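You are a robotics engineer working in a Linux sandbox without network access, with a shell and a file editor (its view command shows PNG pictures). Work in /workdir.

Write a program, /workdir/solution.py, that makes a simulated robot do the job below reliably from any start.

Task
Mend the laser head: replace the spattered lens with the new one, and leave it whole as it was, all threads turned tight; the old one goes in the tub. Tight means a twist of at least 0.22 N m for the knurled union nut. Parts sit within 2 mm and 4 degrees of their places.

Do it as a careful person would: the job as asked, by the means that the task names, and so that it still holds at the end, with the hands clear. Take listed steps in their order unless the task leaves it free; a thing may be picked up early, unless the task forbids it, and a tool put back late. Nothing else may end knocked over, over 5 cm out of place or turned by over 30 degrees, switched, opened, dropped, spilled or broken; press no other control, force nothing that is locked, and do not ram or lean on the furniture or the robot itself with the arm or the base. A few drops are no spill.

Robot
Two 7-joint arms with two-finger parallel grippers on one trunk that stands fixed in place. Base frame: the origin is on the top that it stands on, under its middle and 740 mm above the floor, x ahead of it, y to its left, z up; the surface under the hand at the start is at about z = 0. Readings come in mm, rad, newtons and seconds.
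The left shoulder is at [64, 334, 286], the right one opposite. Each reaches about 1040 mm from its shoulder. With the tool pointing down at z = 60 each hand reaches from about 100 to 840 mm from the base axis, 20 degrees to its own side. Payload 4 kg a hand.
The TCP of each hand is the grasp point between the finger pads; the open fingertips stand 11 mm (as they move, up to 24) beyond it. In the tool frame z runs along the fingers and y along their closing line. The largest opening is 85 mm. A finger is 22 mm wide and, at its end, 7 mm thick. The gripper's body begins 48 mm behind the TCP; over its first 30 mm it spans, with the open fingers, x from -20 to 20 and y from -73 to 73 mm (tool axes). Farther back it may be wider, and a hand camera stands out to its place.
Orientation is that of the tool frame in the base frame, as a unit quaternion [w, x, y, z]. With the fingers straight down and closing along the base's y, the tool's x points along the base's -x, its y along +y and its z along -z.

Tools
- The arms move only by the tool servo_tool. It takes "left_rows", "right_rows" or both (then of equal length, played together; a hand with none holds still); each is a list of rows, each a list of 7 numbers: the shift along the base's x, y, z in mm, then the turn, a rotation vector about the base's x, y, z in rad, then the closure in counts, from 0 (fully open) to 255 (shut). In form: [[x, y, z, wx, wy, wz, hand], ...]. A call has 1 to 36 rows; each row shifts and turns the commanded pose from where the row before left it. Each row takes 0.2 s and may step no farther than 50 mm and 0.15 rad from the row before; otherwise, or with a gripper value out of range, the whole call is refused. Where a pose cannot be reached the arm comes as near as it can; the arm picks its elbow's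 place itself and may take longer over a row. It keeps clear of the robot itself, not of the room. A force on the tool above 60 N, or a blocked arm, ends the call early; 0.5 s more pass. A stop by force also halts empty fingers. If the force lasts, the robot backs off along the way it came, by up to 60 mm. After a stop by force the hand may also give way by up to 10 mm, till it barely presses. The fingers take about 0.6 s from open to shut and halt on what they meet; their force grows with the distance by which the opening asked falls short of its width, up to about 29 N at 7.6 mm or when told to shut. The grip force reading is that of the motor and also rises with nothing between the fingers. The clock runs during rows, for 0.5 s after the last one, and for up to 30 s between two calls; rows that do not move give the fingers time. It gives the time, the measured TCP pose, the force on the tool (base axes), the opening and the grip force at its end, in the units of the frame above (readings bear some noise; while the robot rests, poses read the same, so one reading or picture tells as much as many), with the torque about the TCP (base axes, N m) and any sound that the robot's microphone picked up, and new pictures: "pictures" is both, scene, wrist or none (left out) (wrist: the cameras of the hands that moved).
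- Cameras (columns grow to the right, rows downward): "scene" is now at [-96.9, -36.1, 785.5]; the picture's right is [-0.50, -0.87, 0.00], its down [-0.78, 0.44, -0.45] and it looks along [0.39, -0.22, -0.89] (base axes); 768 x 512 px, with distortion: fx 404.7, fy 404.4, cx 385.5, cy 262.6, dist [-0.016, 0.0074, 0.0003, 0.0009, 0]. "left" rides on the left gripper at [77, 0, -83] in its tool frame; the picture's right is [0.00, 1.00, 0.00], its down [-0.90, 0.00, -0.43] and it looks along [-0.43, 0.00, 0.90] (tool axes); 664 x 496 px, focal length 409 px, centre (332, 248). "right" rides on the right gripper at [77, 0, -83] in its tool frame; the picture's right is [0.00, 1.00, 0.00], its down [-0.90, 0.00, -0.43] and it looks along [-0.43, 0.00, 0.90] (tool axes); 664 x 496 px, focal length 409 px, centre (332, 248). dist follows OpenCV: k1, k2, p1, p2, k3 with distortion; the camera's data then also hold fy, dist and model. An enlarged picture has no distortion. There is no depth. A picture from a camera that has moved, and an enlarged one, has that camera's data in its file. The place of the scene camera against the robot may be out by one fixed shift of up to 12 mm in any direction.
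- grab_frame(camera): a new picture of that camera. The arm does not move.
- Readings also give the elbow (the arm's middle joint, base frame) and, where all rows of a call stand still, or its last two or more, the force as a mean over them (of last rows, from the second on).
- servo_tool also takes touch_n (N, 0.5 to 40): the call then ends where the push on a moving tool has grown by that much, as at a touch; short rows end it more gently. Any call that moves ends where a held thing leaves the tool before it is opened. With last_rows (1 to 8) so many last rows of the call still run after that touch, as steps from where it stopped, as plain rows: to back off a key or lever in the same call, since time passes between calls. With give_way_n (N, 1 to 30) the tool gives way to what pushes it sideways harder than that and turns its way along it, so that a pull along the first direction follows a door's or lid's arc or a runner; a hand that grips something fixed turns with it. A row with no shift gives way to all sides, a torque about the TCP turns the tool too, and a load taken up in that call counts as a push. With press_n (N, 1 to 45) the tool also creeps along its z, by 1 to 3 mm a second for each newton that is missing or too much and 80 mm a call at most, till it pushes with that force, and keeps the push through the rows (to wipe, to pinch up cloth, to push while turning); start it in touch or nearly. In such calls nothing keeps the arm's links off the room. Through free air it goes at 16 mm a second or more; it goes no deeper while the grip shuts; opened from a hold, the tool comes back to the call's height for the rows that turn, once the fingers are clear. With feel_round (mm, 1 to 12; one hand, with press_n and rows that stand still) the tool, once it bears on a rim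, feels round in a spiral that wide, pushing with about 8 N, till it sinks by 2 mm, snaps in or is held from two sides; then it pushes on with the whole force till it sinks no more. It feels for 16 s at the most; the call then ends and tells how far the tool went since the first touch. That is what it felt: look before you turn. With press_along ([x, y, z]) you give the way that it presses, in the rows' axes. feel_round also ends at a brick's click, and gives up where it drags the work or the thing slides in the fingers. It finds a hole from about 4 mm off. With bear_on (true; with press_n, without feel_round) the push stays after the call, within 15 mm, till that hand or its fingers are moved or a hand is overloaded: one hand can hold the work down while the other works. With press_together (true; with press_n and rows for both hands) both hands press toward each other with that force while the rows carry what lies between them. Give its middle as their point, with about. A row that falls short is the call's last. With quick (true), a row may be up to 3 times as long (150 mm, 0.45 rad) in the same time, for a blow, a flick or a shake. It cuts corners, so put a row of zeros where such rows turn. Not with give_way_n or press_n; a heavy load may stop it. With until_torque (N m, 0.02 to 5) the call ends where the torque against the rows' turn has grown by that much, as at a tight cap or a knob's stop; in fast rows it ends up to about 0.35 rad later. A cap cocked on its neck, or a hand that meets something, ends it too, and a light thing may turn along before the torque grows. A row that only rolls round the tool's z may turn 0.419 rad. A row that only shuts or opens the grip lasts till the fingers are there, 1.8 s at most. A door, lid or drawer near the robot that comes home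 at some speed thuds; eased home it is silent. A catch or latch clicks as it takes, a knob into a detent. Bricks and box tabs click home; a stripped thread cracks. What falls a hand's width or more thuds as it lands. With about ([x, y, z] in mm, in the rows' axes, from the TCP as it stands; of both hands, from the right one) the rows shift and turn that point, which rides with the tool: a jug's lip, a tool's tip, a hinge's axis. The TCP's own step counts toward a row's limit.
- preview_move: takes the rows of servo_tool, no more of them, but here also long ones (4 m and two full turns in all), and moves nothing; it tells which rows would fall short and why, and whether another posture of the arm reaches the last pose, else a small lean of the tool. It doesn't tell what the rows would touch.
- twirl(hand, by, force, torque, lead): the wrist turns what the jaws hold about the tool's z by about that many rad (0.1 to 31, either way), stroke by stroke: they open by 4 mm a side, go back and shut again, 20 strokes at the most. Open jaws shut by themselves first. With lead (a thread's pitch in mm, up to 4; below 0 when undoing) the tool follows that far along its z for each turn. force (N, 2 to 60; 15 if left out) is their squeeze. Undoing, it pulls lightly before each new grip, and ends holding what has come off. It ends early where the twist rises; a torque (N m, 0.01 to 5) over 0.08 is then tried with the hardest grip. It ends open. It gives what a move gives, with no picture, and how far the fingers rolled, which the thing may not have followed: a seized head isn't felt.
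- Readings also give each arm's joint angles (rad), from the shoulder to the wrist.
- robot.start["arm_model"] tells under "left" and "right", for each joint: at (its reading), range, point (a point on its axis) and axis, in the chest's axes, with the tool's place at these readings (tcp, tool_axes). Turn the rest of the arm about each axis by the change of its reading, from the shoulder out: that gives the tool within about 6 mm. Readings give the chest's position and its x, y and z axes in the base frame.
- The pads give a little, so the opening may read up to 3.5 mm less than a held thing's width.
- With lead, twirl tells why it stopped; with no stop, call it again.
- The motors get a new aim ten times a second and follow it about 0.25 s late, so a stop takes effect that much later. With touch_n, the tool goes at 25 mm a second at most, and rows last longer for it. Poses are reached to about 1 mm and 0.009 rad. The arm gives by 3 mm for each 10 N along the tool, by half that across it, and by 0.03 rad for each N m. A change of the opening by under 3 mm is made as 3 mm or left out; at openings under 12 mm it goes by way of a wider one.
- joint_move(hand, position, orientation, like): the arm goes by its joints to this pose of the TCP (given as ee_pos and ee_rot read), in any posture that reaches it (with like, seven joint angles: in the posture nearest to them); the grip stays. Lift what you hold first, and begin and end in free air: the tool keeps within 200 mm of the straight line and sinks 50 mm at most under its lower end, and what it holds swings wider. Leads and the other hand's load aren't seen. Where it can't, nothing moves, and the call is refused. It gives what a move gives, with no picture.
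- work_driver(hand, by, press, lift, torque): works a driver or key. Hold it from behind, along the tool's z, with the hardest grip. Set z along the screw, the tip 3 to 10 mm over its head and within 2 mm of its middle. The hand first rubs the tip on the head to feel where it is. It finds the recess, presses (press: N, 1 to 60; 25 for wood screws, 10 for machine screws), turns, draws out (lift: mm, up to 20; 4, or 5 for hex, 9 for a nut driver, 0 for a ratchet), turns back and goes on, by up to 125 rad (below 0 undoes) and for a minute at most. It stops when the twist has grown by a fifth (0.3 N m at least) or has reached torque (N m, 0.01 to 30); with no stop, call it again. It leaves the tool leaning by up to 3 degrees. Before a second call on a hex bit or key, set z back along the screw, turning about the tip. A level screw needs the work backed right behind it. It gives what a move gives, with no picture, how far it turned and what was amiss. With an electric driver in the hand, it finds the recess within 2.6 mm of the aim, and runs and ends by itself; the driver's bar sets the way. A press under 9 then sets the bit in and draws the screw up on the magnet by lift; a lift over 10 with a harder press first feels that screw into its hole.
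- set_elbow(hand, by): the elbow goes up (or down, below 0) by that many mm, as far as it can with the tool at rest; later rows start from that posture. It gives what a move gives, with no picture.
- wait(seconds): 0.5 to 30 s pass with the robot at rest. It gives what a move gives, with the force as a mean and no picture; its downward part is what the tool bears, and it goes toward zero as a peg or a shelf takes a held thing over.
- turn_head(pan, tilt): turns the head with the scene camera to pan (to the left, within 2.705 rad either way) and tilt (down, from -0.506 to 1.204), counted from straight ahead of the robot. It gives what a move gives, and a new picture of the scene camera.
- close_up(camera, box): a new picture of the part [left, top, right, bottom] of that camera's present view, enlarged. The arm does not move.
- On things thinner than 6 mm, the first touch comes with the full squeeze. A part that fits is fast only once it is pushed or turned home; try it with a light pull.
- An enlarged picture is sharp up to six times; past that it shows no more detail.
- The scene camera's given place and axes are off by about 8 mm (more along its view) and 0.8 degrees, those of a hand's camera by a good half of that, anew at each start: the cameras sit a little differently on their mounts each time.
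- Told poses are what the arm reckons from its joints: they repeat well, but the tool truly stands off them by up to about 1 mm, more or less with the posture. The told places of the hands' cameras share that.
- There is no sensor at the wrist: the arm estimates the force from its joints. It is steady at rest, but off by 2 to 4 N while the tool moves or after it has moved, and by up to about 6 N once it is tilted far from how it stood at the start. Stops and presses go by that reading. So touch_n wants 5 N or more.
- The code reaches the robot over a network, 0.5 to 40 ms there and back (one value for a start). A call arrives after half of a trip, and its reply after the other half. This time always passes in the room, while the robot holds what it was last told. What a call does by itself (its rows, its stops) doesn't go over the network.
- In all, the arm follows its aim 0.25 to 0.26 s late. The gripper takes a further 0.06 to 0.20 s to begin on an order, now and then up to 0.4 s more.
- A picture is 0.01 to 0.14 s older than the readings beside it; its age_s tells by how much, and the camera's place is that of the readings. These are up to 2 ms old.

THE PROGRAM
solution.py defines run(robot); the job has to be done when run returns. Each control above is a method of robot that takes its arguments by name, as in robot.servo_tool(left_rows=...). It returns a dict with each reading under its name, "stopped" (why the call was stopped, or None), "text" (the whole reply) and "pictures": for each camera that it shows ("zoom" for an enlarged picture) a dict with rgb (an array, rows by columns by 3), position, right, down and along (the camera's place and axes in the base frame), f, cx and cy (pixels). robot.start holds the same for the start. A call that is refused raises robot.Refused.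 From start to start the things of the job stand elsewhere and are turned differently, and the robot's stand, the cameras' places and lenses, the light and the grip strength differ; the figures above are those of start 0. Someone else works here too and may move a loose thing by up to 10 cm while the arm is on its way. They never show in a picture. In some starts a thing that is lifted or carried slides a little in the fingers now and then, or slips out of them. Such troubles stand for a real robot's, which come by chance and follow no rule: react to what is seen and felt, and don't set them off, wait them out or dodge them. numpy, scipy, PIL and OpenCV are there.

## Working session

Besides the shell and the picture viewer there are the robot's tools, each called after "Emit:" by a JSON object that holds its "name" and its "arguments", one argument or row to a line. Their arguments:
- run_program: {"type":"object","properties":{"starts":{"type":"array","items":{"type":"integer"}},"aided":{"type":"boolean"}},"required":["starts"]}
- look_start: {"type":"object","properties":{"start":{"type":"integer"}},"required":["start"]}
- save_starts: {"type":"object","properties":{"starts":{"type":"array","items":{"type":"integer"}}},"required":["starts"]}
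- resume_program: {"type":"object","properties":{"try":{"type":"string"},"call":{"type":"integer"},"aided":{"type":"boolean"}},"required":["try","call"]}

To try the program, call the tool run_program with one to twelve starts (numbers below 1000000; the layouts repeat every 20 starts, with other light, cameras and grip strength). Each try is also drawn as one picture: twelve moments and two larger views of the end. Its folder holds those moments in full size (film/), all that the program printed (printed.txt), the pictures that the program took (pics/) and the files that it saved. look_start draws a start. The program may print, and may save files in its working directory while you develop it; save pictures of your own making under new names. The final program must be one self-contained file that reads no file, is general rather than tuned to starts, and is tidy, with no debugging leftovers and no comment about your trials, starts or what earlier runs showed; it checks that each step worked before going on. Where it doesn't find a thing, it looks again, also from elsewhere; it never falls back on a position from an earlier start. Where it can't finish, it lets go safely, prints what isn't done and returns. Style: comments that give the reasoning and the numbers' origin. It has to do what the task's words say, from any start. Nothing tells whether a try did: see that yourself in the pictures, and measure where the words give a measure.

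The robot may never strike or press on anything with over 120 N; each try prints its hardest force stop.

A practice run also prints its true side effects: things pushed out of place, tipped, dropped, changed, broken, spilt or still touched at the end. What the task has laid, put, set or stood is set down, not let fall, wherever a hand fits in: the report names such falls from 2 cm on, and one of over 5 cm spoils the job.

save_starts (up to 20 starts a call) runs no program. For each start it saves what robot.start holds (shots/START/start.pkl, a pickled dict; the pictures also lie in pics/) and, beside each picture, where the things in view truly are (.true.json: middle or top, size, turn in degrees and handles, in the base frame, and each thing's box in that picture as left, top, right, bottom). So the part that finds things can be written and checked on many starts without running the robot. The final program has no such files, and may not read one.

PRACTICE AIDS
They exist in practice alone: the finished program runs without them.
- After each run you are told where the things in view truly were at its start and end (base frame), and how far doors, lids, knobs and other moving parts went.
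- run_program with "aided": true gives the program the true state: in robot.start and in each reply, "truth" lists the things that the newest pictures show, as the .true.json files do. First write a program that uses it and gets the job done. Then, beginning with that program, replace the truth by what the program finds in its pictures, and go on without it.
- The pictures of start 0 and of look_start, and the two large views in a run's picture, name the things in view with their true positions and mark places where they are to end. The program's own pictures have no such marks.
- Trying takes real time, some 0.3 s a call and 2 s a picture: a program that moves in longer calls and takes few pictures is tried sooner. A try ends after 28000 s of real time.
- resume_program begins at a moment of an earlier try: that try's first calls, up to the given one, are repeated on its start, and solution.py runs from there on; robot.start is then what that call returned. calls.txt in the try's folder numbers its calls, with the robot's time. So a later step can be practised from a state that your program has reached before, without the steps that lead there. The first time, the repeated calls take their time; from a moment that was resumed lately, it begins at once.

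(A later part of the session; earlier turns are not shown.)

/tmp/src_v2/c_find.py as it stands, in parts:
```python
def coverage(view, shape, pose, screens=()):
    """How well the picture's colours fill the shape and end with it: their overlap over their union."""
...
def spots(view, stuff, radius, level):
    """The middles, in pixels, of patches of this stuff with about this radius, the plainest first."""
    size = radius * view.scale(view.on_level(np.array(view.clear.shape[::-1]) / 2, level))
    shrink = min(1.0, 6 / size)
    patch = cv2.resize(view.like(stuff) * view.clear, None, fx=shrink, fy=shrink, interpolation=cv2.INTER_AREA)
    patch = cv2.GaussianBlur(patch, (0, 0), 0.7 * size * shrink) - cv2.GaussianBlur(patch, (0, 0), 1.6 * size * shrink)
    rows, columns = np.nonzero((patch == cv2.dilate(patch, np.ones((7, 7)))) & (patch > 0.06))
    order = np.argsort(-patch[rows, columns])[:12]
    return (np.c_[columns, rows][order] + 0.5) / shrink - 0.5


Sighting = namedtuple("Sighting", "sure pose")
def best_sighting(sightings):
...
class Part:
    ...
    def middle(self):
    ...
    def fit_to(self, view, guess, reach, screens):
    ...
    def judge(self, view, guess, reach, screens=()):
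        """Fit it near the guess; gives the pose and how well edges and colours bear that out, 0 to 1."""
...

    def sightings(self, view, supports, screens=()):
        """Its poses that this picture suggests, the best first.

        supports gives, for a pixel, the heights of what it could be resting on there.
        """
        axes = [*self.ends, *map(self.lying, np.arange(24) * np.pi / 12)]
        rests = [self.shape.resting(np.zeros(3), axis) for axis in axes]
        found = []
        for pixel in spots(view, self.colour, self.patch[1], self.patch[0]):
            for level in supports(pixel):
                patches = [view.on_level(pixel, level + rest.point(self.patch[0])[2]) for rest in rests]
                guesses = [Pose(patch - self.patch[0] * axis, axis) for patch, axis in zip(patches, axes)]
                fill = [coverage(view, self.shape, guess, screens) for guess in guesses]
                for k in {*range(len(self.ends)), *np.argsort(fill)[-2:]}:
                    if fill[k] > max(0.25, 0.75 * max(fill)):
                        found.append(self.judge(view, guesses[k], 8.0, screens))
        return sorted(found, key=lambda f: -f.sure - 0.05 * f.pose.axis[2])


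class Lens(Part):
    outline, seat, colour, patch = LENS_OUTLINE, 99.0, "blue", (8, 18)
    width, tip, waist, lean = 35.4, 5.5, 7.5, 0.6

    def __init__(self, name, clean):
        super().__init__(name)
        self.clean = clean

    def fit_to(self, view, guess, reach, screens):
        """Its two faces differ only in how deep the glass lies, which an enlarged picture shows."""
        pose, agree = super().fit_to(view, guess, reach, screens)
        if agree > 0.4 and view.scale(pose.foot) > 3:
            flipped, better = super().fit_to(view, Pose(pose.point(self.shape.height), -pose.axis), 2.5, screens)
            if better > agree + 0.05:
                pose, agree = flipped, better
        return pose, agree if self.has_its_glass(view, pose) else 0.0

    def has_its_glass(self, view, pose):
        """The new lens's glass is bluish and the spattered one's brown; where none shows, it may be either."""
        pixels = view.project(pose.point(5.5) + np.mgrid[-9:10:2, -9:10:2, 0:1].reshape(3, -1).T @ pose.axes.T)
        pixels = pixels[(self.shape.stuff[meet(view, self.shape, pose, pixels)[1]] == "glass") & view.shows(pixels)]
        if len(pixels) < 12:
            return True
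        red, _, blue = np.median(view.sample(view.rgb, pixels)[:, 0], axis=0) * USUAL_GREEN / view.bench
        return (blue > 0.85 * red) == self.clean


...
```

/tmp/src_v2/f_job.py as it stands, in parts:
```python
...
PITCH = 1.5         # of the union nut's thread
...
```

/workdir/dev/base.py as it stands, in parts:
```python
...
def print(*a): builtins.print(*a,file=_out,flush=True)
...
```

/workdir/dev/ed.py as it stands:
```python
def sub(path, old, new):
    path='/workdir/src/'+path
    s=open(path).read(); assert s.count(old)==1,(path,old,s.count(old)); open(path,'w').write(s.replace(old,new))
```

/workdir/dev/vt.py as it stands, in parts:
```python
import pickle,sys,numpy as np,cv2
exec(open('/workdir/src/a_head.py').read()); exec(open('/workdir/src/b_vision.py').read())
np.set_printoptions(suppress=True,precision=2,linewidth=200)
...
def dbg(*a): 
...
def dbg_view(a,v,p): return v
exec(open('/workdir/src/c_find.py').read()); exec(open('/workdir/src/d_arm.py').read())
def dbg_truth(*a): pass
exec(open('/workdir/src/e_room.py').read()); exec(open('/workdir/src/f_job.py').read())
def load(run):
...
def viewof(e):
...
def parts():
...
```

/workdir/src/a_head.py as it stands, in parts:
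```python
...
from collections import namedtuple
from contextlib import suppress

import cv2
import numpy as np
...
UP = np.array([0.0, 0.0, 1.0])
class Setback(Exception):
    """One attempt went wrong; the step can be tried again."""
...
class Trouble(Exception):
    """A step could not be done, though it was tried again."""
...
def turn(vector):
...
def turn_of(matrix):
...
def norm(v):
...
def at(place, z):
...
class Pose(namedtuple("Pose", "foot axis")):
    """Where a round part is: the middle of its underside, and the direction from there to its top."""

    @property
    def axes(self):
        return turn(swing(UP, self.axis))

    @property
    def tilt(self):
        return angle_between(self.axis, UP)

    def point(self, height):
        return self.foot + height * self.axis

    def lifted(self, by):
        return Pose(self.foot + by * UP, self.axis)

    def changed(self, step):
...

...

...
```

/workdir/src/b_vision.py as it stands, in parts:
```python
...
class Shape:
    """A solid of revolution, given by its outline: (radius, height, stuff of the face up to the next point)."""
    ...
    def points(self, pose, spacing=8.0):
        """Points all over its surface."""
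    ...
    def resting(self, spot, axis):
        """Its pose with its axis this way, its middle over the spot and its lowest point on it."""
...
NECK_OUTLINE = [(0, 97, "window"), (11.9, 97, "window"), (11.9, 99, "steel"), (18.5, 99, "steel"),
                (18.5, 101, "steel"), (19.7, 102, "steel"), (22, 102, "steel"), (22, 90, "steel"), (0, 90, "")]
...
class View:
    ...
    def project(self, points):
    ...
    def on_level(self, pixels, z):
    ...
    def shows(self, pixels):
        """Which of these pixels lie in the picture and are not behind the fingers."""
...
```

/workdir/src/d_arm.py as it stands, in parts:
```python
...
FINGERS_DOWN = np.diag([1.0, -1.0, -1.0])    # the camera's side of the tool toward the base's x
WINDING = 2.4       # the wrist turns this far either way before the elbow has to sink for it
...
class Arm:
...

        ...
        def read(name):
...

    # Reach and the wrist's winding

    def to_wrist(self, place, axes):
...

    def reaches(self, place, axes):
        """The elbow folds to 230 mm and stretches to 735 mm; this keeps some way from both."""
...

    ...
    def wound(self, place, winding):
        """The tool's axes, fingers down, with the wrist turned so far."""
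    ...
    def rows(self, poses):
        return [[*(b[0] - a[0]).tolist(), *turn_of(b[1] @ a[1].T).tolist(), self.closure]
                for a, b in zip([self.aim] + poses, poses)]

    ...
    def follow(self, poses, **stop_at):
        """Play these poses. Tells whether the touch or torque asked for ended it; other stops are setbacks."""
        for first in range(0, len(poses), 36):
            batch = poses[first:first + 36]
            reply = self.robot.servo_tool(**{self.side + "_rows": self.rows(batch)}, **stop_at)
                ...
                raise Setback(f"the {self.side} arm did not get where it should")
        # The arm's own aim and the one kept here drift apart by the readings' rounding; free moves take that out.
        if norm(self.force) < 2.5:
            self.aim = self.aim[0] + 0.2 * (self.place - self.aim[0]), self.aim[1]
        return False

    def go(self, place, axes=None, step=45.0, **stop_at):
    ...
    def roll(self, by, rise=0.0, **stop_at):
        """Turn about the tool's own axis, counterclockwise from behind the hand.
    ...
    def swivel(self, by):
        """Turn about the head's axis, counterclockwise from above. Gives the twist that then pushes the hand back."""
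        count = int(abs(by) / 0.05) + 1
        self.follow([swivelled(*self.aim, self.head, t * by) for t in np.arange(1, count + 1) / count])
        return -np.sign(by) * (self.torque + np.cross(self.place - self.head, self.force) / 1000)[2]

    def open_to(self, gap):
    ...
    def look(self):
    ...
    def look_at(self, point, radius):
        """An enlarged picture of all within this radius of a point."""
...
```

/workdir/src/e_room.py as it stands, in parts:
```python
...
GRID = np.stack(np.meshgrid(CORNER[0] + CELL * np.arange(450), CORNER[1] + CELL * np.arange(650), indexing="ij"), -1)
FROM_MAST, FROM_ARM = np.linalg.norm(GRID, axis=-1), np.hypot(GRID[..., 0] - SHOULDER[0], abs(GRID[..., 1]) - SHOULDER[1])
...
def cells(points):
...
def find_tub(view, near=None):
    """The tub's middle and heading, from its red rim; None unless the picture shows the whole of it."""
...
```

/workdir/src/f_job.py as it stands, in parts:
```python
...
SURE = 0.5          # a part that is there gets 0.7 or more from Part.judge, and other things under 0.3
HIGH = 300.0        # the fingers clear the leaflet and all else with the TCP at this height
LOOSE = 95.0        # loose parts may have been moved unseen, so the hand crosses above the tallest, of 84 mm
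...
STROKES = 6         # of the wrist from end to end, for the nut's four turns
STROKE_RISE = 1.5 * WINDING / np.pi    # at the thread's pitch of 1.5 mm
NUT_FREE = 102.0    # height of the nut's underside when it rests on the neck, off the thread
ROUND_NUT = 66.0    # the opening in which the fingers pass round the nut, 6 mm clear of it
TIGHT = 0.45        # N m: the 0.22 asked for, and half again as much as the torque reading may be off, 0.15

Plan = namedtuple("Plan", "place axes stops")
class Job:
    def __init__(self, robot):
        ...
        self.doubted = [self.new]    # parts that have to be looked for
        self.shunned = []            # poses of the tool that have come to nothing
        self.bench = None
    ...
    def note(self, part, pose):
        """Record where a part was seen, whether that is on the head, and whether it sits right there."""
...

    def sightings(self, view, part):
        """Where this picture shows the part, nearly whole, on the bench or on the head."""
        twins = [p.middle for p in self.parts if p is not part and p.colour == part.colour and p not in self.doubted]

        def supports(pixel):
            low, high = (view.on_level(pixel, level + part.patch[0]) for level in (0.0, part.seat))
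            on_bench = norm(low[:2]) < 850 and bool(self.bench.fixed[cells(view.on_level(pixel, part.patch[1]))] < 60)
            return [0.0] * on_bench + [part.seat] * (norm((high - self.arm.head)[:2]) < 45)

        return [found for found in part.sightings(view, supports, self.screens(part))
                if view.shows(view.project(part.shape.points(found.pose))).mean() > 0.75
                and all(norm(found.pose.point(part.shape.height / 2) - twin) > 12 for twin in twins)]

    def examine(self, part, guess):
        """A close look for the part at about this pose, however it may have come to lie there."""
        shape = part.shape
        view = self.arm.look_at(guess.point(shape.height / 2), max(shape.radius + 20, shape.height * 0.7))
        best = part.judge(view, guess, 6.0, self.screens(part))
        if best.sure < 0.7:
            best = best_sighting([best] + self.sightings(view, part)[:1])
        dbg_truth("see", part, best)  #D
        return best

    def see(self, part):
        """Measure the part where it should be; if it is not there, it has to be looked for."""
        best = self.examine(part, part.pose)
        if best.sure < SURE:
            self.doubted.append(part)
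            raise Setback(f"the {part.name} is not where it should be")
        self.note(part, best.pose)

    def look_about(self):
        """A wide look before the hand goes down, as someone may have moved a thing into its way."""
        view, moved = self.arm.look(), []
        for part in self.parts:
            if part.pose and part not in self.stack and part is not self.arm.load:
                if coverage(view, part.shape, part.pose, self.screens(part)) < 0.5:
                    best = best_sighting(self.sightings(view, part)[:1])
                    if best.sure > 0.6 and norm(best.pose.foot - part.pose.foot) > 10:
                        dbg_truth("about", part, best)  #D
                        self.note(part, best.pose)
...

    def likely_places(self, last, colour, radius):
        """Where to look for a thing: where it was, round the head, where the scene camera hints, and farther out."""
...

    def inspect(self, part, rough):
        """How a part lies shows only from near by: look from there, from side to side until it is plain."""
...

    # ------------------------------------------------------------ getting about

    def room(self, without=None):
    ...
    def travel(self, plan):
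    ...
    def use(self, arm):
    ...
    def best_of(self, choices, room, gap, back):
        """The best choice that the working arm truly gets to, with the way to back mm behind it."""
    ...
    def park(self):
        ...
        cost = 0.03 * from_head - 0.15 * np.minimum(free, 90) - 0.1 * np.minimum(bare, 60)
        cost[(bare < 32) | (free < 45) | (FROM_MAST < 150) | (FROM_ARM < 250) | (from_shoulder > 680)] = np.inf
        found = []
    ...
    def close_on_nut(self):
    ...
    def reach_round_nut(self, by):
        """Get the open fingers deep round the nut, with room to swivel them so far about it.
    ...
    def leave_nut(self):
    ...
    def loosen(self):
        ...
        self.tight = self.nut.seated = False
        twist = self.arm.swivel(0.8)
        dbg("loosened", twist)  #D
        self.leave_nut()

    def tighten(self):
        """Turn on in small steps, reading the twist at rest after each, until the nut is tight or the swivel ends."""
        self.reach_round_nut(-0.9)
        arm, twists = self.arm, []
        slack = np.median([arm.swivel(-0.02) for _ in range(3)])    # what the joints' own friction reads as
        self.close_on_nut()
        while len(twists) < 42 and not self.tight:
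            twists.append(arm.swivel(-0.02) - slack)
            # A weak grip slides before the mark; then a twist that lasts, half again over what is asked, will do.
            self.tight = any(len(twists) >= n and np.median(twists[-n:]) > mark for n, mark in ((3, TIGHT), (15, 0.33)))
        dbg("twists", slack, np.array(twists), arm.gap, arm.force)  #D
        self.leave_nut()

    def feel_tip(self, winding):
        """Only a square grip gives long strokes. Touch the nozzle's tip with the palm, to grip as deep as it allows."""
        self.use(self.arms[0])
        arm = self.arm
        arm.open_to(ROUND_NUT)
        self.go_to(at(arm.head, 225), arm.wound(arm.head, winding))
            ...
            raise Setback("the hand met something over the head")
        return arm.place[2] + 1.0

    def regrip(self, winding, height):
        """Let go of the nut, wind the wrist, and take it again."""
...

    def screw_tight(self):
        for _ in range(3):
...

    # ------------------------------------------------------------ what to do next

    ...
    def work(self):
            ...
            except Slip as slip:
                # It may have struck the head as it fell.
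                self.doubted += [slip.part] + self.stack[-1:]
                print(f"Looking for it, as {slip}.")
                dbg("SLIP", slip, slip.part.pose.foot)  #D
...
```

View /tmp/a.png

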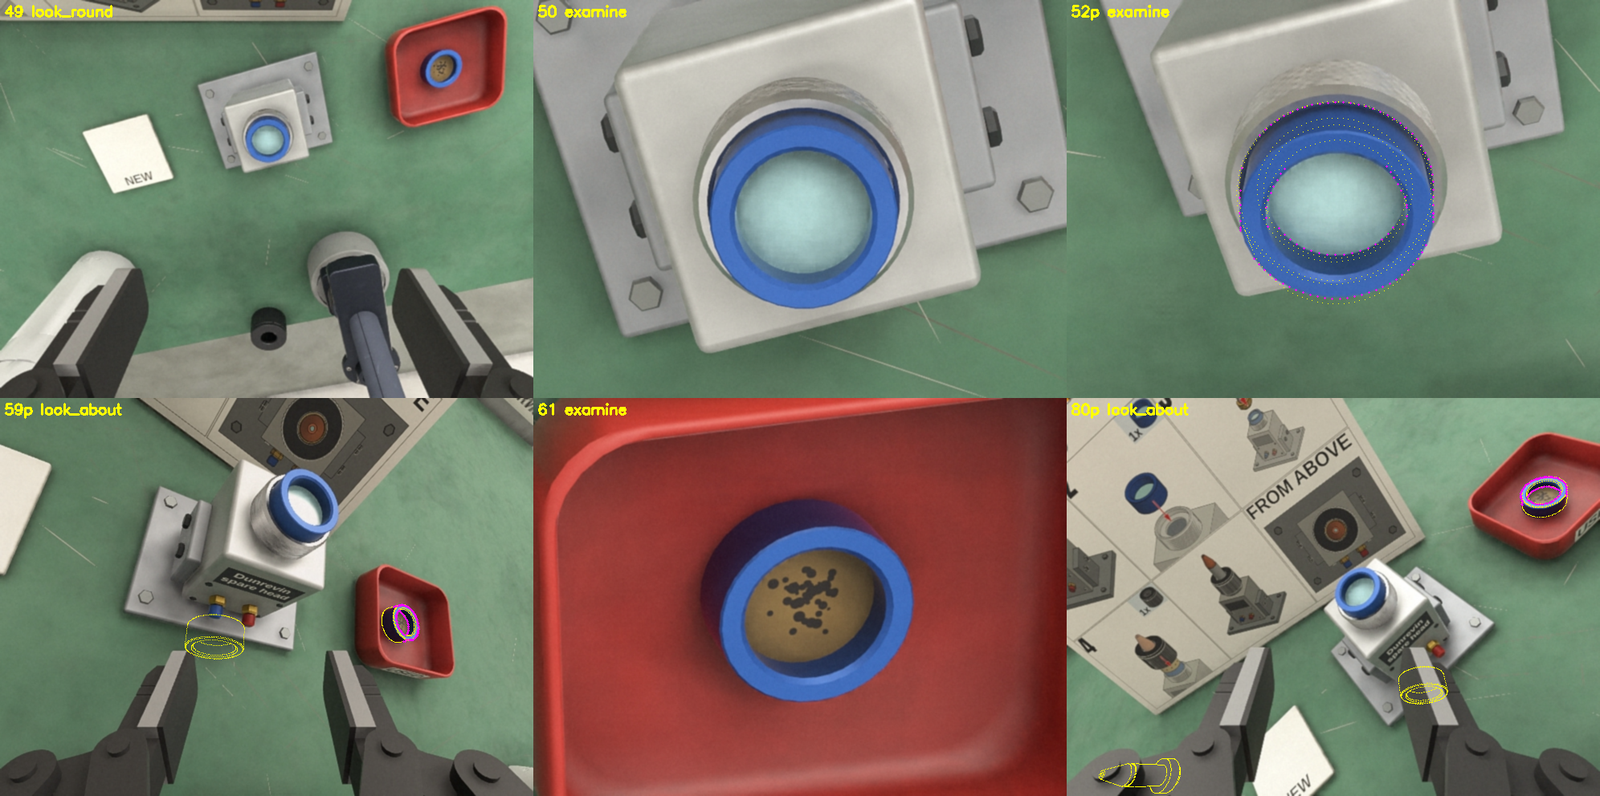

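```bash
cd /workdir && cat > /tmp/t3.py <<'EOF'
exec(open('/workdir/dev/vt.py').read())
P=parts(); p=P['new lens']; L=load('019_start6')
for i in (49,50,52):
    e=L[i]; v=viewof(e)
    scr=[(P[n].shape,Pose(*q)) for n,q in e['poses'].items() if q and n!=p.name and n!=e['load']]+[(Shape(NECK_OUTLINE),Pose(e['head'],UP))]
    print(i,[ (v.on_level(px,107)).round(1) for px in spots(v,'blue',18,8)],[ (v.on_level(px,107)).round(1) for px in spots(v,'blue',18,107)])
    for d in (0,1,2,3,5,8): print('  ',d,round(coverage(v,p.shape,Pose(np.array([225.+d,50,99]),UP),scr),2),end='')
    print(p.judge(v,Pose(np.array([230.,50,99]),UP),8.0,scr))
EOF
python3 /tmp/t3.py; grep -vE "judge|close|stroke|best|in hand|stopped: stopped|look_round|pull|twists" runs/019_start7/out.txt | awk '/ pic /{p=$4; next} {print p, $0}' | cut -c1-165 | sed -n 20,110p
```

```text
49 [array([237.7,  46.1, 107. ]), array([ 244.9, -101.9,  107. ]), array([209.8,  53.6, 107. ])] [array([243.8, -96. , 107. ]), array([233. ,  47.5, 107. ])]
   0 0.86   1 0.8   2 0.7   3 0.6   5 0.4   8 0.19Sighting(sure=np.float64(0.8207826634104557), pose=Pose(foot=array([226.54,  49.64, 103.11]), axis=array([-0.03, -0.01,  1.  ])))
50 [array([235.4,  43.7, 107. ]), array([212. ,  52.2, 107. ])] [array([228.7,  49.1, 107. ])]
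   0 0.84   1 0.78   2 0.68   3 0.58   5 0.39   8 0.18Sighting(sure=np.float64(0.7692307692307693), pose=Pose(foot=array([225.53,  49.78, 100.23]), axis=array([-0.01, -0.  ,  1.  ])))
52 [array([239.2,  45.4, 107. ]), array([208.3,  53.3, 107. ])] [array([226. ,  48.9, 107. ])]
   0 0.87   1 0.81   2 0.74   3 0.66   5 0.47   8 0.26Sighting(sure=np.float64(0.8826658355548004), pose=Pose(foot=array([225.14,  49.68,  99.58]), axis=array([-0., -0.,  1.])))
26  297.3 #152 SEE nozzle c [340.85 -50.24  40.3 ] tilt 0.53 sure 0.72 ERR [ 0.9  0.8 -1.7] true tilt 0
26  297.3 #152 STEP load None ['spattered lens'] []
27  301.7 #156 SEE spattered lens c [224.94 100.2  106.74] tilt 0.12 sure 0.87 ERR [-0.1  0.2 -0.3] true tilt 0
27  308.0 #160 STEP load spattered lens [] []
27  310.4 #163 tub (array([225., -85.]), np.float64(1.5707963267948966))
29  310.4 #164 GRIP spattered lens c [224.35 -80.17 148.28] tilt 0.69 sure 0.94 ERR [ 0.3 -0.2  0.3] true tilt 0
31  316.8 #170 GRIP spattered lens c [225.   -85.44  23.54] tilt 0.31 sure 0.85 ERR [-0.   0.6  0.5] true tilt 1
31  320.5 #172 set down spattered lens [225. -85.   4.] [0. 0. 1.] 0.24
32  322.5 #175 SEE spattered lens c [224.76 -85.32  10.87] tilt 0.61 sure 0.7 ERR [-0.2  0.7 -1.1] true tilt 0
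32  322.5 #175 STEP load None [] []
33  330.0 #180 MOVED new lens [88. 59.  8.] [77. 83.  8.] 0 hand [ 87.5  59.  265.9]
33  330.0 #181 MOVED new lens [77. 83.  8.] [72. 94.  8.] 0 hand [87.1 58.7 62.9]
34  330.0 #181 SEE new lens c [80.34 79.14 13.18] tilt 104.04 sure 0.46 ERR [  8.3 -14.9   5.2] true tilt 0
34  330.0 #181 SETBACK the new lens is not where it should be
34  332.0 #182 MOVED new lens [72. 94.  8.] [ 61. 118.   8.] 0 hand [87.1 58.7 62.9]
34  333.5 #183 STEP load None [] ['new lens']
36  337.4 #188 SEE new lens c [ 60.93 118.41   7.04] tilt 0.04 sure 0.85 ERR [-0.1  0.4 -1. ] true tilt 0
38  342.2 #193 SEE new lens c [ 61.21 118.73   6.86] tilt 0.11 sure 0.87 ERR [ 0.2  0.7 -1.1] true tilt 0
38  342.2 #193 STEP load None [] []
40  358.4 #201 SEE new lens c [ 61.76 118.36   7.79] tilt 0.27 sure 0.85 ERR [ 0.8  0.4 -0.2] true tilt 0
40  364.5 #205 STEP load new lens [] []
41  364.5 #206 GRIP new lens c [ 61.98 118.19  27.74] tilt 0.68 sure 0.86 ERR [-0.   0.2  0.7] true tilt 0
42  368.5 #210 GRIP new lens c [226.32  99.81 131.65] tilt 0.42 sure 0.88 ERR [0.3 0.8 0.7] true tilt 1
43  370.2 #212 GRIP new lens c [225.82  99.95 116.39] tilt 0.55 sure 0.9 ERR [0.8 0.9 1.4] true tilt 1
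43  373.6 #214 on head new lens 0.69 [-0.3  1.1  1.3]
44  375.6 #217 SEE new lens c [225.34 100.23 107.23] tilt 0.16 sure 0.85 ERR [0.3 0.2 0.2] true tilt 0
45  375.6 #218 head [225.24  99.79   0.  ] 0.84
45  375.6 #218 STEP load None ['new lens'] []
47  389.9 #226 SEE nozzle c [340.84 -50.12  40.24] tilt 0.62 sure 0.69 ERR [ 0.8  0.9 -1.8] true tilt 0
47  397.3 #230 STEP load nozzle ['new lens'] []
48  397.3 #231 GRIP nozzle c [341.77 -51.16  62.31] tilt 0.43 sure 0.76 ERR [-0.2  0.8 -0.7] true tilt 0
48  398.9 #233 SLIP the nozzle slipped out of the fingers [341.   -51.15 107.52]
48  401.4 #235 STEP load None ['new lens'] ['nozzle', 'new lens']
50  406.8 #240 SEE nozzle c [328.16 -45.35  38.86] tilt 0.4 sure 0.76 ERR [-0.8  0.7 -3.1] true tilt 0
52  410.6 #245 SEE nozzle c [328.23 -45.49  40.33] tilt 0.42 sure 0.84 ERR [-0.8  0.5 -1.7] true tilt 0
52  410.6 #245 STEP load None ['new lens'] ['new lens']
54  414.1 #250 SEE new lens c [224.15 100.19 106.44] tilt 45.05 sure 0.7 ERR [-0.9  0.2 -0.6] true tilt 0
56  420.2 #255 SEE new lens c [224.64 100.52 107.42] tilt 45.99 sure 0.65 ERR [-0.4  0.5  0.4] true tilt 0
58  426.6 #260 SEE new lens c [224.98  99.84 109.08] tilt 141.53 sure 0.55 ERR [-0.  -0.2  2.1] true tilt 0
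60  432.9 #265 SEE new lens c [282.87  91.44  24.  ] tilt 84.46 sure 0.42 ERR [ 57.9  -8.6 -83. ] true tilt 0
62  443.0 #270 SEE new lens c [203.34  49.07  29.48] tilt 84.35 sure 0.59 ERR [-21.7 -50.9 -77.5] true tilt 0
62  443.0 #270 STEP load None ['new lens?'] []
63  450.1 #274 SEE new lens c [149.74 129.02  30.06] tilt 71.32 sure 0.78 ERR [-75.3  29.  -76.9] true tilt 0
63  450.1 #274 SETBACK the new lens lies otherwise than it seemed
63  454.6 #276 STEP load None [] []
64  464.7 #281 ABOUT spattered lens c [550.24 -99.82  11.53] tilt 13.61 sure 0.67 ERR [325.2 -13.8  -0.5] true tilt 0
64  464.7 #281 SETBACK the spattered lens had been moved
64  471.5 #283 STEP load None [] []
64  472.9 #285    preview: left hand would fall short: row 2, 3, 4, 5, 6 (row 2: the arm would meet the robot's body; short by 5.0 mm and 0.017 rad; another posture 
66  492.7 #294 SEE spattered lens c [550.24 -99.82  11.53] tilt 13.61 sure 0.0
66  492.7 #294 SETBACK the spattered lens is not where it should be
66  495.3 #296 STEP load None [] ['spattered lens']
68  503.6 #301 SEE spattered lens c [227.59 -87.03  12.77] tilt 0.4 sure 0.77 ERR [ 2.6 -1.   0.8] true tilt 0
70  515.1 #308 SEE spattered lens c [224.37 -85.17  10.23] tilt 0.4 sure 0.72 ERR [-0.6  0.8 -1.8] true tilt 0
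72  519.8 #313 SEE spattered lens c [225.31 -85.1   10.39] tilt 0.54 sure 0.72 ERR [ 0.3  0.9 -1.6] true tilt 0
74  524.2 #318 SEE spattered lens c [228.15 -86.84   6.96] tilt 167.3 sure 0.7 ERR [ 3.1 -0.8 -5. ] true tilt 0
76  533.4 #323 SEE spattered lens c [224.33 -86.31  10.45] tilt 0.51 sure 0.71 ERR [-0.7 -0.3 -1.6] true tilt 0
76  533.4 #323 STEP load None [] []
78  552.5 #330 SEE new lens c [143.33 135.2   30.06] tilt 71.32 sure 0.0 ERR [-81.7  35.2 -76.9] true tilt 0
78  552.5 #330 SETBACK the new lens is not where it should be
78  555.1 #332 STEP load None [] ['new lens']
84  589.7 #354 SEE new lens c [224.25 100.46 106.08] tilt 45.22 sure 0.69 ERR [-0.7  0.5 -0.9] true tilt 0
86  595.0 #359 SEE new lens c [225.22  99.72 108.4 ] tilt 69.69 sure 0.67 ERR [ 0.2 -0.3  1.4] true tilt 0
88  601.3 #364 SEE new lens c [224.87  99.34 109.29] tilt 140.74 sure 0.58 ERR [-0.1 -0.7  2.3] true tilt 0
90  607.1 #369 SEE new lens c [280.55  84.83  27.14] tilt 82.86 sure 0.5 ERR [ 55.6 -15.2 -79.9] true tilt 0
92  617.2 #374 SEE new lens c [205.2   48.61  32.13] tilt 82.61 sure 0.63 ERR [-19.8 -51.4 -74.9] true tilt 0
92  617.2 #374 STEP load None ['new lens?'] []
93  632.2 #380 SEE new lens c [224.69 100.43 106.48] tilt 159.88 sure 0.8 ERR [-0.3  0.4 -0.5] true tilt 0
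93  632.2 #380 SETBACK the new lens lies otherwise than it seemed
93  634.9 #382 STEP load None ['new lens?'] []
94  647.7 #388 SEE new lens c [223.21 100.92 108.21] tilt 158.2 sure 0.93 ERR [-1.8  0.9  1.2] true tilt 0
94  653.2 #392 STEP load new lens [] []
95  653.2 #393 GRIP new lens c [225.28 100.31 130.97] tilt 149.26 sure 0.6 ERR [0.3 0.3 5. ] true tilt 0
96  653.2 #394 GRIP new lens c [225.18 100.34 129.95] tilt 153.04 sure 0.62 ERR [0.2 0.3 2.9] true tilt 0
96  653.2 #394 SETBACK there is no way to set the new lens down
96  657.9 #395 STEP load new lens [] []
97  657.9 #396 GRIP new lens c [224.25 100.68 141.6 ] tilt 0.36 sure 0.89 ERR [-0.8  0.7 -0.4] true tilt 0
98  657.9 #397 GRIP new lens c [224.24 100.69 141.56] tilt 0.34 sure 0.89 ERR [-0.8  0.7 -0.4] true tilt 0
100  668.5 #403 GRIP new lens c [ 490.05 -128.09   19.26] tilt 0.44 sure 0.86 ERR [ 0.1 -0.1  0.3] true tilt 0
100  672.2 #405 set down new lens [ 490. -128.    0.] [-0.  0.  1.] -0.24
101  674.3 #408 SEE new lens c [ 490.57 -128.22    6.67] tilt 0.22 sure 0.83 ERR [-0.4  0.8 -1.3] true tilt 0
101  674.3 #408 STEP load None [] []
103  680.9 #414 SEE new lens c [ 490.64 -127.99    7.33] tilt 0.19 sure 0.88 ERR [-0.4  1.  -0.7] true tilt 0
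103  687.2 #418 STEP load new lens [] []
104  687.2 #419 GRIP new lens c [ 491.42 -128.84   27.84] tilt 0.11 sure 0.9 ERR [-0.6  0.2 -0.2] true tilt 0
105  694.0 #423 GRIP new lens c [224.52 100.63 132.05] tilt 0.28 sure 0.9 ERR [-0.5  0.6  0. ] true tilt 0
106  695.6 #425 GRIP new lens c [224.85 100.39 116.94] tilt 0.08 sure 0.9 ERR [-0.1  0.4 -0.1] true tilt 0
106  698.9 #427 on head new lens 0.14 [0.7 1.7 0. ]
107  701.0 #430 SEE new lens c [224.58 100.08 106.9 ] tilt 0.34 sure 0.85 ERR [-0.4  0.1 -0.1] true tilt 0
108  701.0 #431 head [224.36 100.37   0.  ] 0.81
108  701.0 #431 STEP load None ['new lens'] []
```

```bash
cd /workdir && python3 - <<'EOF'
exec(open('/workdir/dev/ed.py').read())
def between(path,a,b,new):
    p='/workdir/src/'+path; s=open(p).read(); assert s.count(a)==1,a; i=s.index(a); j=s.index(b,i); open(p,'w').write(s[:i]+new+s[j:])
# rows
sub('d_arm.py','''        return [[*(b[0] - a[0]).tolist(), *turn_of(b[1] @ a[1].T).tolist(), self.closure]
''','''        """The robot takes each shift to the nearest 0.1 mm; with the places rounded, nothing is lost over the rows."""
        return [[*(b[0].round(1) - a[0].round(1)).tolist(), *turn_of(b[1] @ a[1].T).tolist(), self.closure]
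''')
sub('d_arm.py','''        for first in range(0, len(poses), 36):
''','''        far = norm(poses[-1][0] - self.aim[0]) > 30
        for first in range(0, len(poses), 36):
''')
sub('d_arm.py','''        # The arm's own aim and the one kept here drift apart by the readings' rounding; free moves take that out.
        if norm(self.force) < 2.5:
            self.aim = self.aim[0] + 0.2 * (self.place - self.aim[0]), self.aim[1]
''','''        # After a stop, the arm's own aim and the one kept here differ a little; moves through the air take that out.
        if far and not stop_at:
            place, axes = self.aim
            self.aim = place + 0.3 * (self.place - place), turn(0.3 * turn_of(self.axes @ axes.T)) @ axes
''')
sub('d_arm.py','''        """Turn about the head's axis, counterclockwise from above. Gives the twist that then pushes the hand back."""
''','''        """Turn about the head's axis, counterclockwise from above."""
''')
sub('d_arm.py','''        return -np.sign(by) * (self.torque + np.cross(self.place - self.head, self.force) / 1000)[2]
''','')
sub('d_arm.py','''    # Reach and the wrist's winding
''','''    @property
    def twist(self):
        """The torque on the tool about the head's axis, in N m."""
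        return (self.torque + np.cross(self.place - self.head, self.force) / 1000)[2]

    # Reach and the wrist's winding
''')
# find
sub('c_find.py','''    patch = cv2.GaussianBlur(patch, (0, 0), 0.7''','''    patch = cv2.morphologyEx(patch, cv2.MORPH_CLOSE, cv2.getStructuringElement(cv2.MORPH_ELLIPSE, (9, 9)))    # rings
    patch = cv2.GaussianBlur(patch, (0, 0), 0.7''')
between('c_find.py','    def sightings(self, view, supports','class Lens(Part)','''    def sightings(self, view, level, possible, screens):
        """Its poses, resting at about this height, that the picture suggests at pixels where that is possible."""
        axes = [*self.ends, *map(self.lying, np.arange(24) * np.pi / 12)]
        heights = [level + self.shape.resting(np.zeros(3), axis).point(self.patch[0])[2] for axis in axes]
        for pixel in filter(possible, spots(view, self.colour, self.patch[1], heights[0])):
            guesses = [Pose(view.on_level(pixel, z) - self.patch[0] * axis, axis) for z, axis in zip(heights, axes)]
            fill = [coverage(view, self.shape, guess, screens) for guess in guesses]
            for k in {*range(len(self.ends)), *np.argsort(fill)[-2:]}:
                if fill[k] > max(0.25, 0.5 * max(fill)):
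                    yield self.judge(view, guesses[k], 8.0, screens)

    def alike(self, a, b, shift, lean):
        """Whether two of its poses differ by less than this, leaving aside which end is which."""
        middles = [pose.point(self.shape.height / 2) for pose in (a, b)]
        return norm(middles[0] - middles[1]) < shift and abs(np.dot(a.axis, b.axis)) > np.cos(lean)


''')
sub('c_find.py','''        """Its two faces differ only in how deep the glass lies, which an enlarged picture shows."""
        pose, agree = super().fit_to(view, guess, reach, screens)
        if agree > 0.4 and''','''        """Its two faces differ only in how deep the glass lies, which an enlarged picture shows."""
        pose, agree = super().fit_to(view, guess, reach, screens)
        if self.clean and agree > 0.4 and''')
# job
between('f_job.py','    def sightings(self, view, part):','    def likely_places','''    def sightings(self, view, part):
        """Where this picture shows the part, nearly whole, on the bench or on the head; the likeliest first."""
        def on_bench(pixel):
            place = view.on_level(pixel, part.patch[1])
            return norm(place[:2]) < 850 and self.bench.fixed[cells(place)] < 60

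        def on_head(pixel):
            return norm((view.on_level(pixel, part.seat + part.patch[0]) - self.arm.head)[:2]) < 45

        twins = [p.pose for p in self.parts if p is not part and p.colour == part.colour and p not in self.doubted]
        found = [each for level, possible in ((0.0, on_bench), (part.seat, on_head))
                 for each in part.sightings(view, level, possible, self.screens(part))
                 if view.shows(view.project(part.shape.points(each.pose))).mean() > 0.75
                 and not any(part.alike(each.pose, twin, 12, np.pi) for twin in twins)]
        return sorted(found, key=lambda each: -each.sure - 0.05 * each.pose.axis[2])

    def close_view(self, part):
        return self.arm.look_at(part.middle, max(part.shape.radius + 20, part.shape.height * 0.7))

    def see(self, part):
        """Measure the part where it should be; if it is not just there, it has to be looked for."""
        best = part.judge(self.close_view(part), part.pose, 6.0, self.screens(part))
        dbg_truth("see", part, best)  #D
        if best.sure < SURE or not part.alike(best.pose, part.pose, 10, 0.3):
            self.doubted.append(part)
            raise Setback(f"the {part.name} is not where it should be")
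        self.note(part, best.pose)

    def look_about(self):
        """A wide look before the hand goes down, as someone may have moved a thing into its way."""
        view, moved = self.arm.look(), []
        for part in self.parts:
            if part.pose and part not in self.stack and part is not self.arm.load:
                if coverage(view, part.shape, part.pose, self.screens(part)) < 0.4:
                    best = best_sighting(self.sightings(view, part))
                    if best.sure > 0.6 and 10 < norm(best.pose.foot - part.pose.foot) < 130 and not any(
                            part.alike(best.pose, other, 10, np.pi) for other in self.hints):
                        dbg_truth("about", part, best)  #D
                        part.pose = best.pose
                        self.hints.append(best.pose)
                        self.doubted.append(part)
                        moved.append(part.name)
        tub = find_tub(view, self.bench.head)
        if tub and (not self.bench.tub or norm(tub[0] - self.bench.tub[0]) > 25):
            self.bench.tub = tub
            moved.append("tub")
        if moved:
            raise Setback(f"the {' and the '.join(moved)} seemed to have been moved")

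    def stand_round(self, place, heights):
        """Bring a camera to each side of this place in turn, at these heights, with whichever arm gets there."""
        for height, winding in product(heights, (0.8, -0.8, -WINDING + 0.1, WINDING - 0.1)):
            for arm in [self.arm] if self.arm.load else self.arms:
                above = at(place, height)
                if arm.reaches(above, FINGERS_DOWN):
                    self.use(arm)
                    if not arm.load:
                        arm.open_to(85)
                    best = self.best_of([(0.0, above, arm.wound(above, winding))], self.room(), arm.gap, 0.0)
                    if best:
                        self.travel(best)
                        yield arm
                        break

''')
between('f_job.py','    def inspect(self, part, rough):','    # ------------------------------------------------------------ getting about','''    def inspect(self, part):
        """How a part lies shows only from near by, and one view can mislead: two from different sides must agree."""
        views, guesses, best, screens = [], [part.pose], best_sighting([]), self.screens(part)
        for _ in self.stand_round(part.middle, (max(part.middle[2] + part.depth + 20, LOOSE + 35), HIGH)):
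            views.append(self.close_view(part))
            guesses += [found.pose for found in self.sightings(views[-1], part)[:2]]
            for guess in guesses if len(views) > 1 else []:
                a, b = sorted((part.judge(view, guess, 5.0, screens) for view in views), key=lambda f: f.sure)[-2:]
                if part.alike(a.pose, b.pose, 6, 0.15):
                    best = best_sighting([best, Sighting(a.sure, b.pose)])
            if best.sure > 0.65 or len(views) == 4 or (len(views) == 3 and best.sure < 0.3):
                break
        dbg_truth("inspect", part, best)  #D
        return best

    def search(self, part):
        last, inspected = part.middle if part.pose else self.bench.head, []
        for place in self.likely_places(last, part.colour, part.patch[1]):
            for arm in self.stand_round(place, [HIGH]):
                rough = best_sighting(found for found in self.sightings(arm.look(), part)
                                      if sum(part.alike(found.pose, other, 25, np.pi) for other in inspected) < 2)
                dbg_truth("rough", part, rough)  #D
                if rough.sure > 0.35:
                    part.pose = rough.pose
                    inspected.append(rough.pose)
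                    best = self.inspect(part)
                    if best.sure > SURE:
                        return self.note(part, best.pose)
        raise Trouble(f"the {part.name} was not found")

    def locate_tub(self):
        last = at(self.bench.tub[0], 0) if self.bench.tub else self.bench.head
        for place in self.likely_places(last, "red", 50):
            for arm in self.stand_round(place, (170.0, HIGH)):
                tub = find_tub(arm.look(), place)
                dbg("tub", tub)  #D
                if tub:
                    self.bench.tub = tub
                    return
        raise Trouble("the tub was not found")

''')
sub('c_find.py',"abs(np.dot(a.axis, b.axis)) > np.cos(lean)","abs(np.dot(a.axis, b.axis)) >= np.cos(lean)")
sub('c_find.py',"def alike(self, a, b, shift, lean):","def alike(self, a, b, shift, lean=np.pi):")
s=open('/workdir/src/f_job.py').read()
s=s.replace(", 12, np.pi)",", 12)").replace(", 10, np.pi)",", 10)").replace(", 25, np.pi)",", 25)")
open('/workdir/src/f_job.py','w').write(s)
sub('a_head.py','from contextlib import suppress\n','from contextlib import suppress\nfrom itertools import product\n')
sub('f_job.py','''        self.shunned = []  ''','''        self.hints = []              # poses at which a wide look has suggested one of them
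        self.shunned = []  ''')
sub('f_job.py',"(FROM_MAST < 150) | (FROM_ARM < 250)","(GRID[..., 0] < 110) | (FROM_ARM < 250)")
sub('f_job.py','''        twist = self.arm.swivel(0.8)
        dbg("loosened", twist)  #D
''','''        self.arm.swivel(0.8)
''')
between('f_job.py','    def tighten(self):','    def feel_tip','''    def tighten(self):
        """Turn on in small steps until the nut has twice held against the twist.

        The torque reading drifts by 0.3 N m as the joints move, so the twist is taken as its drop on letting go.
        """
        self.reach_round_nut(-1.0)
        arm, twists = self.arm, []
        while len(twists) < 14 and not self.tight:
            self.close_on_nut()
            arm.swivel(-0.07)
            holding = arm.twist
            arm.open_to(self.nut.width + 6)
            twists.append(holding - arm.twist)
            self.tight = sum(twist > TIGHT for twist in twists) >= 2
        dbg("twists", np.array(twists), arm.force)  #D
        self.leave_nut()

''')
between('f_job.py','    def screw_tight(self):','    # ------------------------------------------------------------ what to do next','''    def screw_down(self):
        """Turn the nut down until the twist rises; the reading errs in motion, so that counts only near the seat."""
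        lowest, arm = self.feel_tip(WINDING), self.arm
        to_go = 2 * np.pi * (self.nut.pose.foot[2] - self.nut.seat) / PITCH    # good to 5 rad
        for _ in range(2 * STROKES):
            self.regrip(WINDING, lowest + STROKE_RISE)
            stopped = arm.roll(-2 * WINDING, rise=-STROKE_RISE, until_torque=0.3)
            to_go -= WINDING - arm.winding(arm.place, arm.axes)
            dbg("stroke", stopped, to_go, arm.torque, arm.force)  #D
            if to_go < (5 if stopped else -5):
                break
        arm.open_to(ROUND_NUT)
        arm.go(at(arm.head, 220))

    def screw_tight(self):
        for _ in range(4):
            self.screw_down()
            self.see(self.nut)
            self.tighten()
            self.see(self.nut)
            if self.tight:
                return    # if it was seen to be still high, it is cocked, and will be taken off again
        self.nut.seated = False
        raise Setback("the union nut does not get tight")

''')
sub('f_job.py',"return arm.place[2] + 1.0","return arm.place[2] + 0.5")
sub('f_job.py','''STROKE_RISE = 1.5 * WINDING / np.pi    # at the thread's pitch of 1.5 mm
''','''PITCH = 1.5         # of its thread
STROKE_RISE = PITCH * WINDING / np.pi
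''')
sub('f_job.py','''TIGHT = 0.45        # N m: the 0.22 asked for, and half again as much as the torque reading may be off, 0.15
''','''TIGHT = 0.36        # N m: the 0.22 asked for, and the 0.14 by which one reading of the twist may be off
''')
sub('f_job.py','''                # It may have struck the head as it fell.
                self.doubted += [slip.part] + self.stack[-1:]
''','''                over_head = norm((slip.part.middle - self.bench.head)[:2]) < 80    # then it may have struck it
                self.doubted += [slip.part] + self.stack[-1:] * over_head
''')
EOF
dev/build.sh
cat > dev/ev2.py <<'EOF'
# offline: wide sightings vs truth
exec(open('/workdir/dev/vt.py').read())
import types,time
def mkjob(e):
    j=Job.__new__(Job); A=globals()['Arm']; globals()['Arm']=lambda *a:types.SimpleNamespace(load=None,head=e['head'])
    Job.__init__(j,None); globals()['Arm']=A
    for p in j.parts:
        q=e['poses'][p.name]; p.pose=q and Pose(*q)
    j.doubted=[]; j.bench=types.SimpleNamespace(fixed=np.zeros(GRID.shape[:2])); return j
if __name__=='__main__':
  for a in sys.argv[2:]:
    if '_' in a: L=load(a); continue
    e=L[int(a)]; j=mkjob(e); p=[p for p in j.parts if p.name==sys.argv[1]][0]; t0=time.time()
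    S=j.sightings(viewof(e),p)
    print(a,'%.1fs'%(time.time()-t0),[(round(float(f.sure),2),f.pose.point(p.shape.height/2).round().tolist(),round(np.degrees(f.pose.tilt))) for f in S[:4]])
EOF
python3 dev/ev2.py "new lens" 019_start6 49 50 51 52 53 55 57 70 71 72 83 84 85 019_start7 53 54 55 56 57 58 59 60
```

```text
49 1.2s [(0.82, [226.0, 50.0, 111.0], 2)]
50 0.8s [(0.77, [225.0, 50.0, 108.0], 0)]
51 1.5s [(0.88, [225.0, 50.0, 107.0], 0), (0.65, [165.0, 60.0, 32.0], 78), (0.64, [164.0, 73.0, 25.0], 79), (0.6, [224.0, 50.0, 108.0], 93)]
52 1.5s [(0.88, [225.0, 50.0, 107.0], 0), (0.71, [165.0, 59.0, 32.0], 78), (0.67, [169.0, 68.0, 34.0], 79), (0.63, [225.0, 50.0, 108.0], 75)]
53 1.1s [(0.86, [225.0, 49.0, 107.0], 1), (0.62, [226.0, 50.0, 107.0], 101), (0.58, [246.0, 107.0, 31.0], 78), (0.57, [239.0, 113.0, 26.0], 80)]
55 1.5s [(0.74, [224.0, 50.0, 107.0], 0), (0.63, [226.0, 49.0, 107.0], 97), (0.59, [286.0, 42.0, 31.0], 78), (0.58, [290.0, 42.0, 26.0], 78)]
57 1.4s [(0.82, [225.0, 50.0, 107.0], 0), (0.62, [212.0, -9.0, 31.0], 79), (0.61, [225.0, 49.0, 107.0], 94), (0.59, [201.0, -8.0, 28.0], 78)]
70 1.2s [(0.83, [226.0, 50.0, 107.0], 1), (0.67, [228.0, 49.0, 113.0], 83)]
71 0.8s [(0.88, [226.0, 50.0, 108.0], 0), (0.61, [224.0, 51.0, 106.0], 79)]
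72 1.5s [(0.89, [225.0, 50.0, 107.0], 0), (0.65, [165.0, 72.0, 27.0], 80), (0.63, [162.0, 72.0, 21.0], 87), (0.6, [224.0, 50.0, 107.0], 101)]
83 1.0s [(0.84, [225.0, 50.0, 107.0], 1), (0.73, [227.0, 50.0, 112.0], 75)]
84 0.9s [(0.87, [226.0, 50.0, 107.0], 0), (0.6, [225.0, 50.0, 108.0], 71)]
85 1.9s [(0.88, [225.0, 50.0, 107.0], 0), (0.62, [165.0, 59.0, 32.0], 78), (0.61, [168.0, 68.0, 32.0], 79), (0.6, [223.0, 50.0, 107.0], 95)]
53 1.5s [(0.81, [226.0, 100.0, 111.0], 2)]
54 0.9s [(0.78, [225.0, 100.0, 108.0], 0)]
55 1.5s [(0.87, [224.0, 100.0, 107.0], 0), (0.61, [223.0, 101.0, 107.0], 100), (0.46, [167.0, 119.0, 22.0], 84), (0.37, [167.0, 122.0, 18.0], 92)]
56 1.8s [(0.87, [224.0, 100.0, 107.0], 0), (0.67, [225.0, 100.0, 108.0], 70), (0.51, [171.0, 117.0, 29.0], 83), (0.5, [171.0, 110.0, 31.0], 84)]
57 1.3s [(0.83, [224.0, 100.0, 108.0], 1), (0.7, [224.0, 100.0, 108.0], 69), (0.43, [240.0, 157.0, 26.0], 82), (0.4, [236.0, 160.0, 23.0], 84)]
58 1.5s [(0.86, [224.0, 100.0, 107.0], 0), (0.69, [224.0, 100.0, 108.0], 70), (0.38, [243.0, 159.0, 23.0], 84), (0.31, [239.0, 161.0, 21.0], 85)]
59 1.9s [(0.69, [224.0, 100.0, 107.0], 0), (0.62, [226.0, 100.0, 106.0], 105), (0.36, [284.0, 92.0, 23.0], 83), (0.31, [285.0, 95.0, 20.0], 91)]
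60 1.7s [(0.81, [224.0, 100.0, 107.0], 0), (0.58, [227.0, 100.0, 104.0], 109), (0.41, [280.0, 90.0, 29.0], 82), (0.37, [276.0, 88.0, 34.0], 97)]
```

```bash
cd /workdir; ls; ls src dev; wc -l src/*.py; cat dev/build.sh
```

```text
dev
pics
runs
shots
solution.py
src
start0
dev:
base.py
build.sh
dbg.py
e1.py
e2.py
e3.py
e4.py
e5.py
e6.py
e7.py
e8.py
e9.py
ed.py
ev.py
ev2.py
lg.sh
m.py
sh.py
show.py
vt.py
x1.py
x2.py
x3.py
x4.py

src:
a_head.py
b_vision.py
c_find.py
d_arm.py
e_room.py
f_job.py
   99 src/a_head.py
  256 src/b_vision.py
  146 src/c_find.py
  202 src/d_arm.py
  112 src/e_room.py
  791 src/f_job.py
 1606 total
#!/bin/bash
cd /workdir
if [ "$1" = final ]; then cat src/[a-z]_*.py | grep -v '#D$' > solution.py; else cat src/[a-z]_*.py dev/dbg.py > solution.py; fi
python3 -c "import ast;ast.parse(open('/workdir/solution.py').read())"
```

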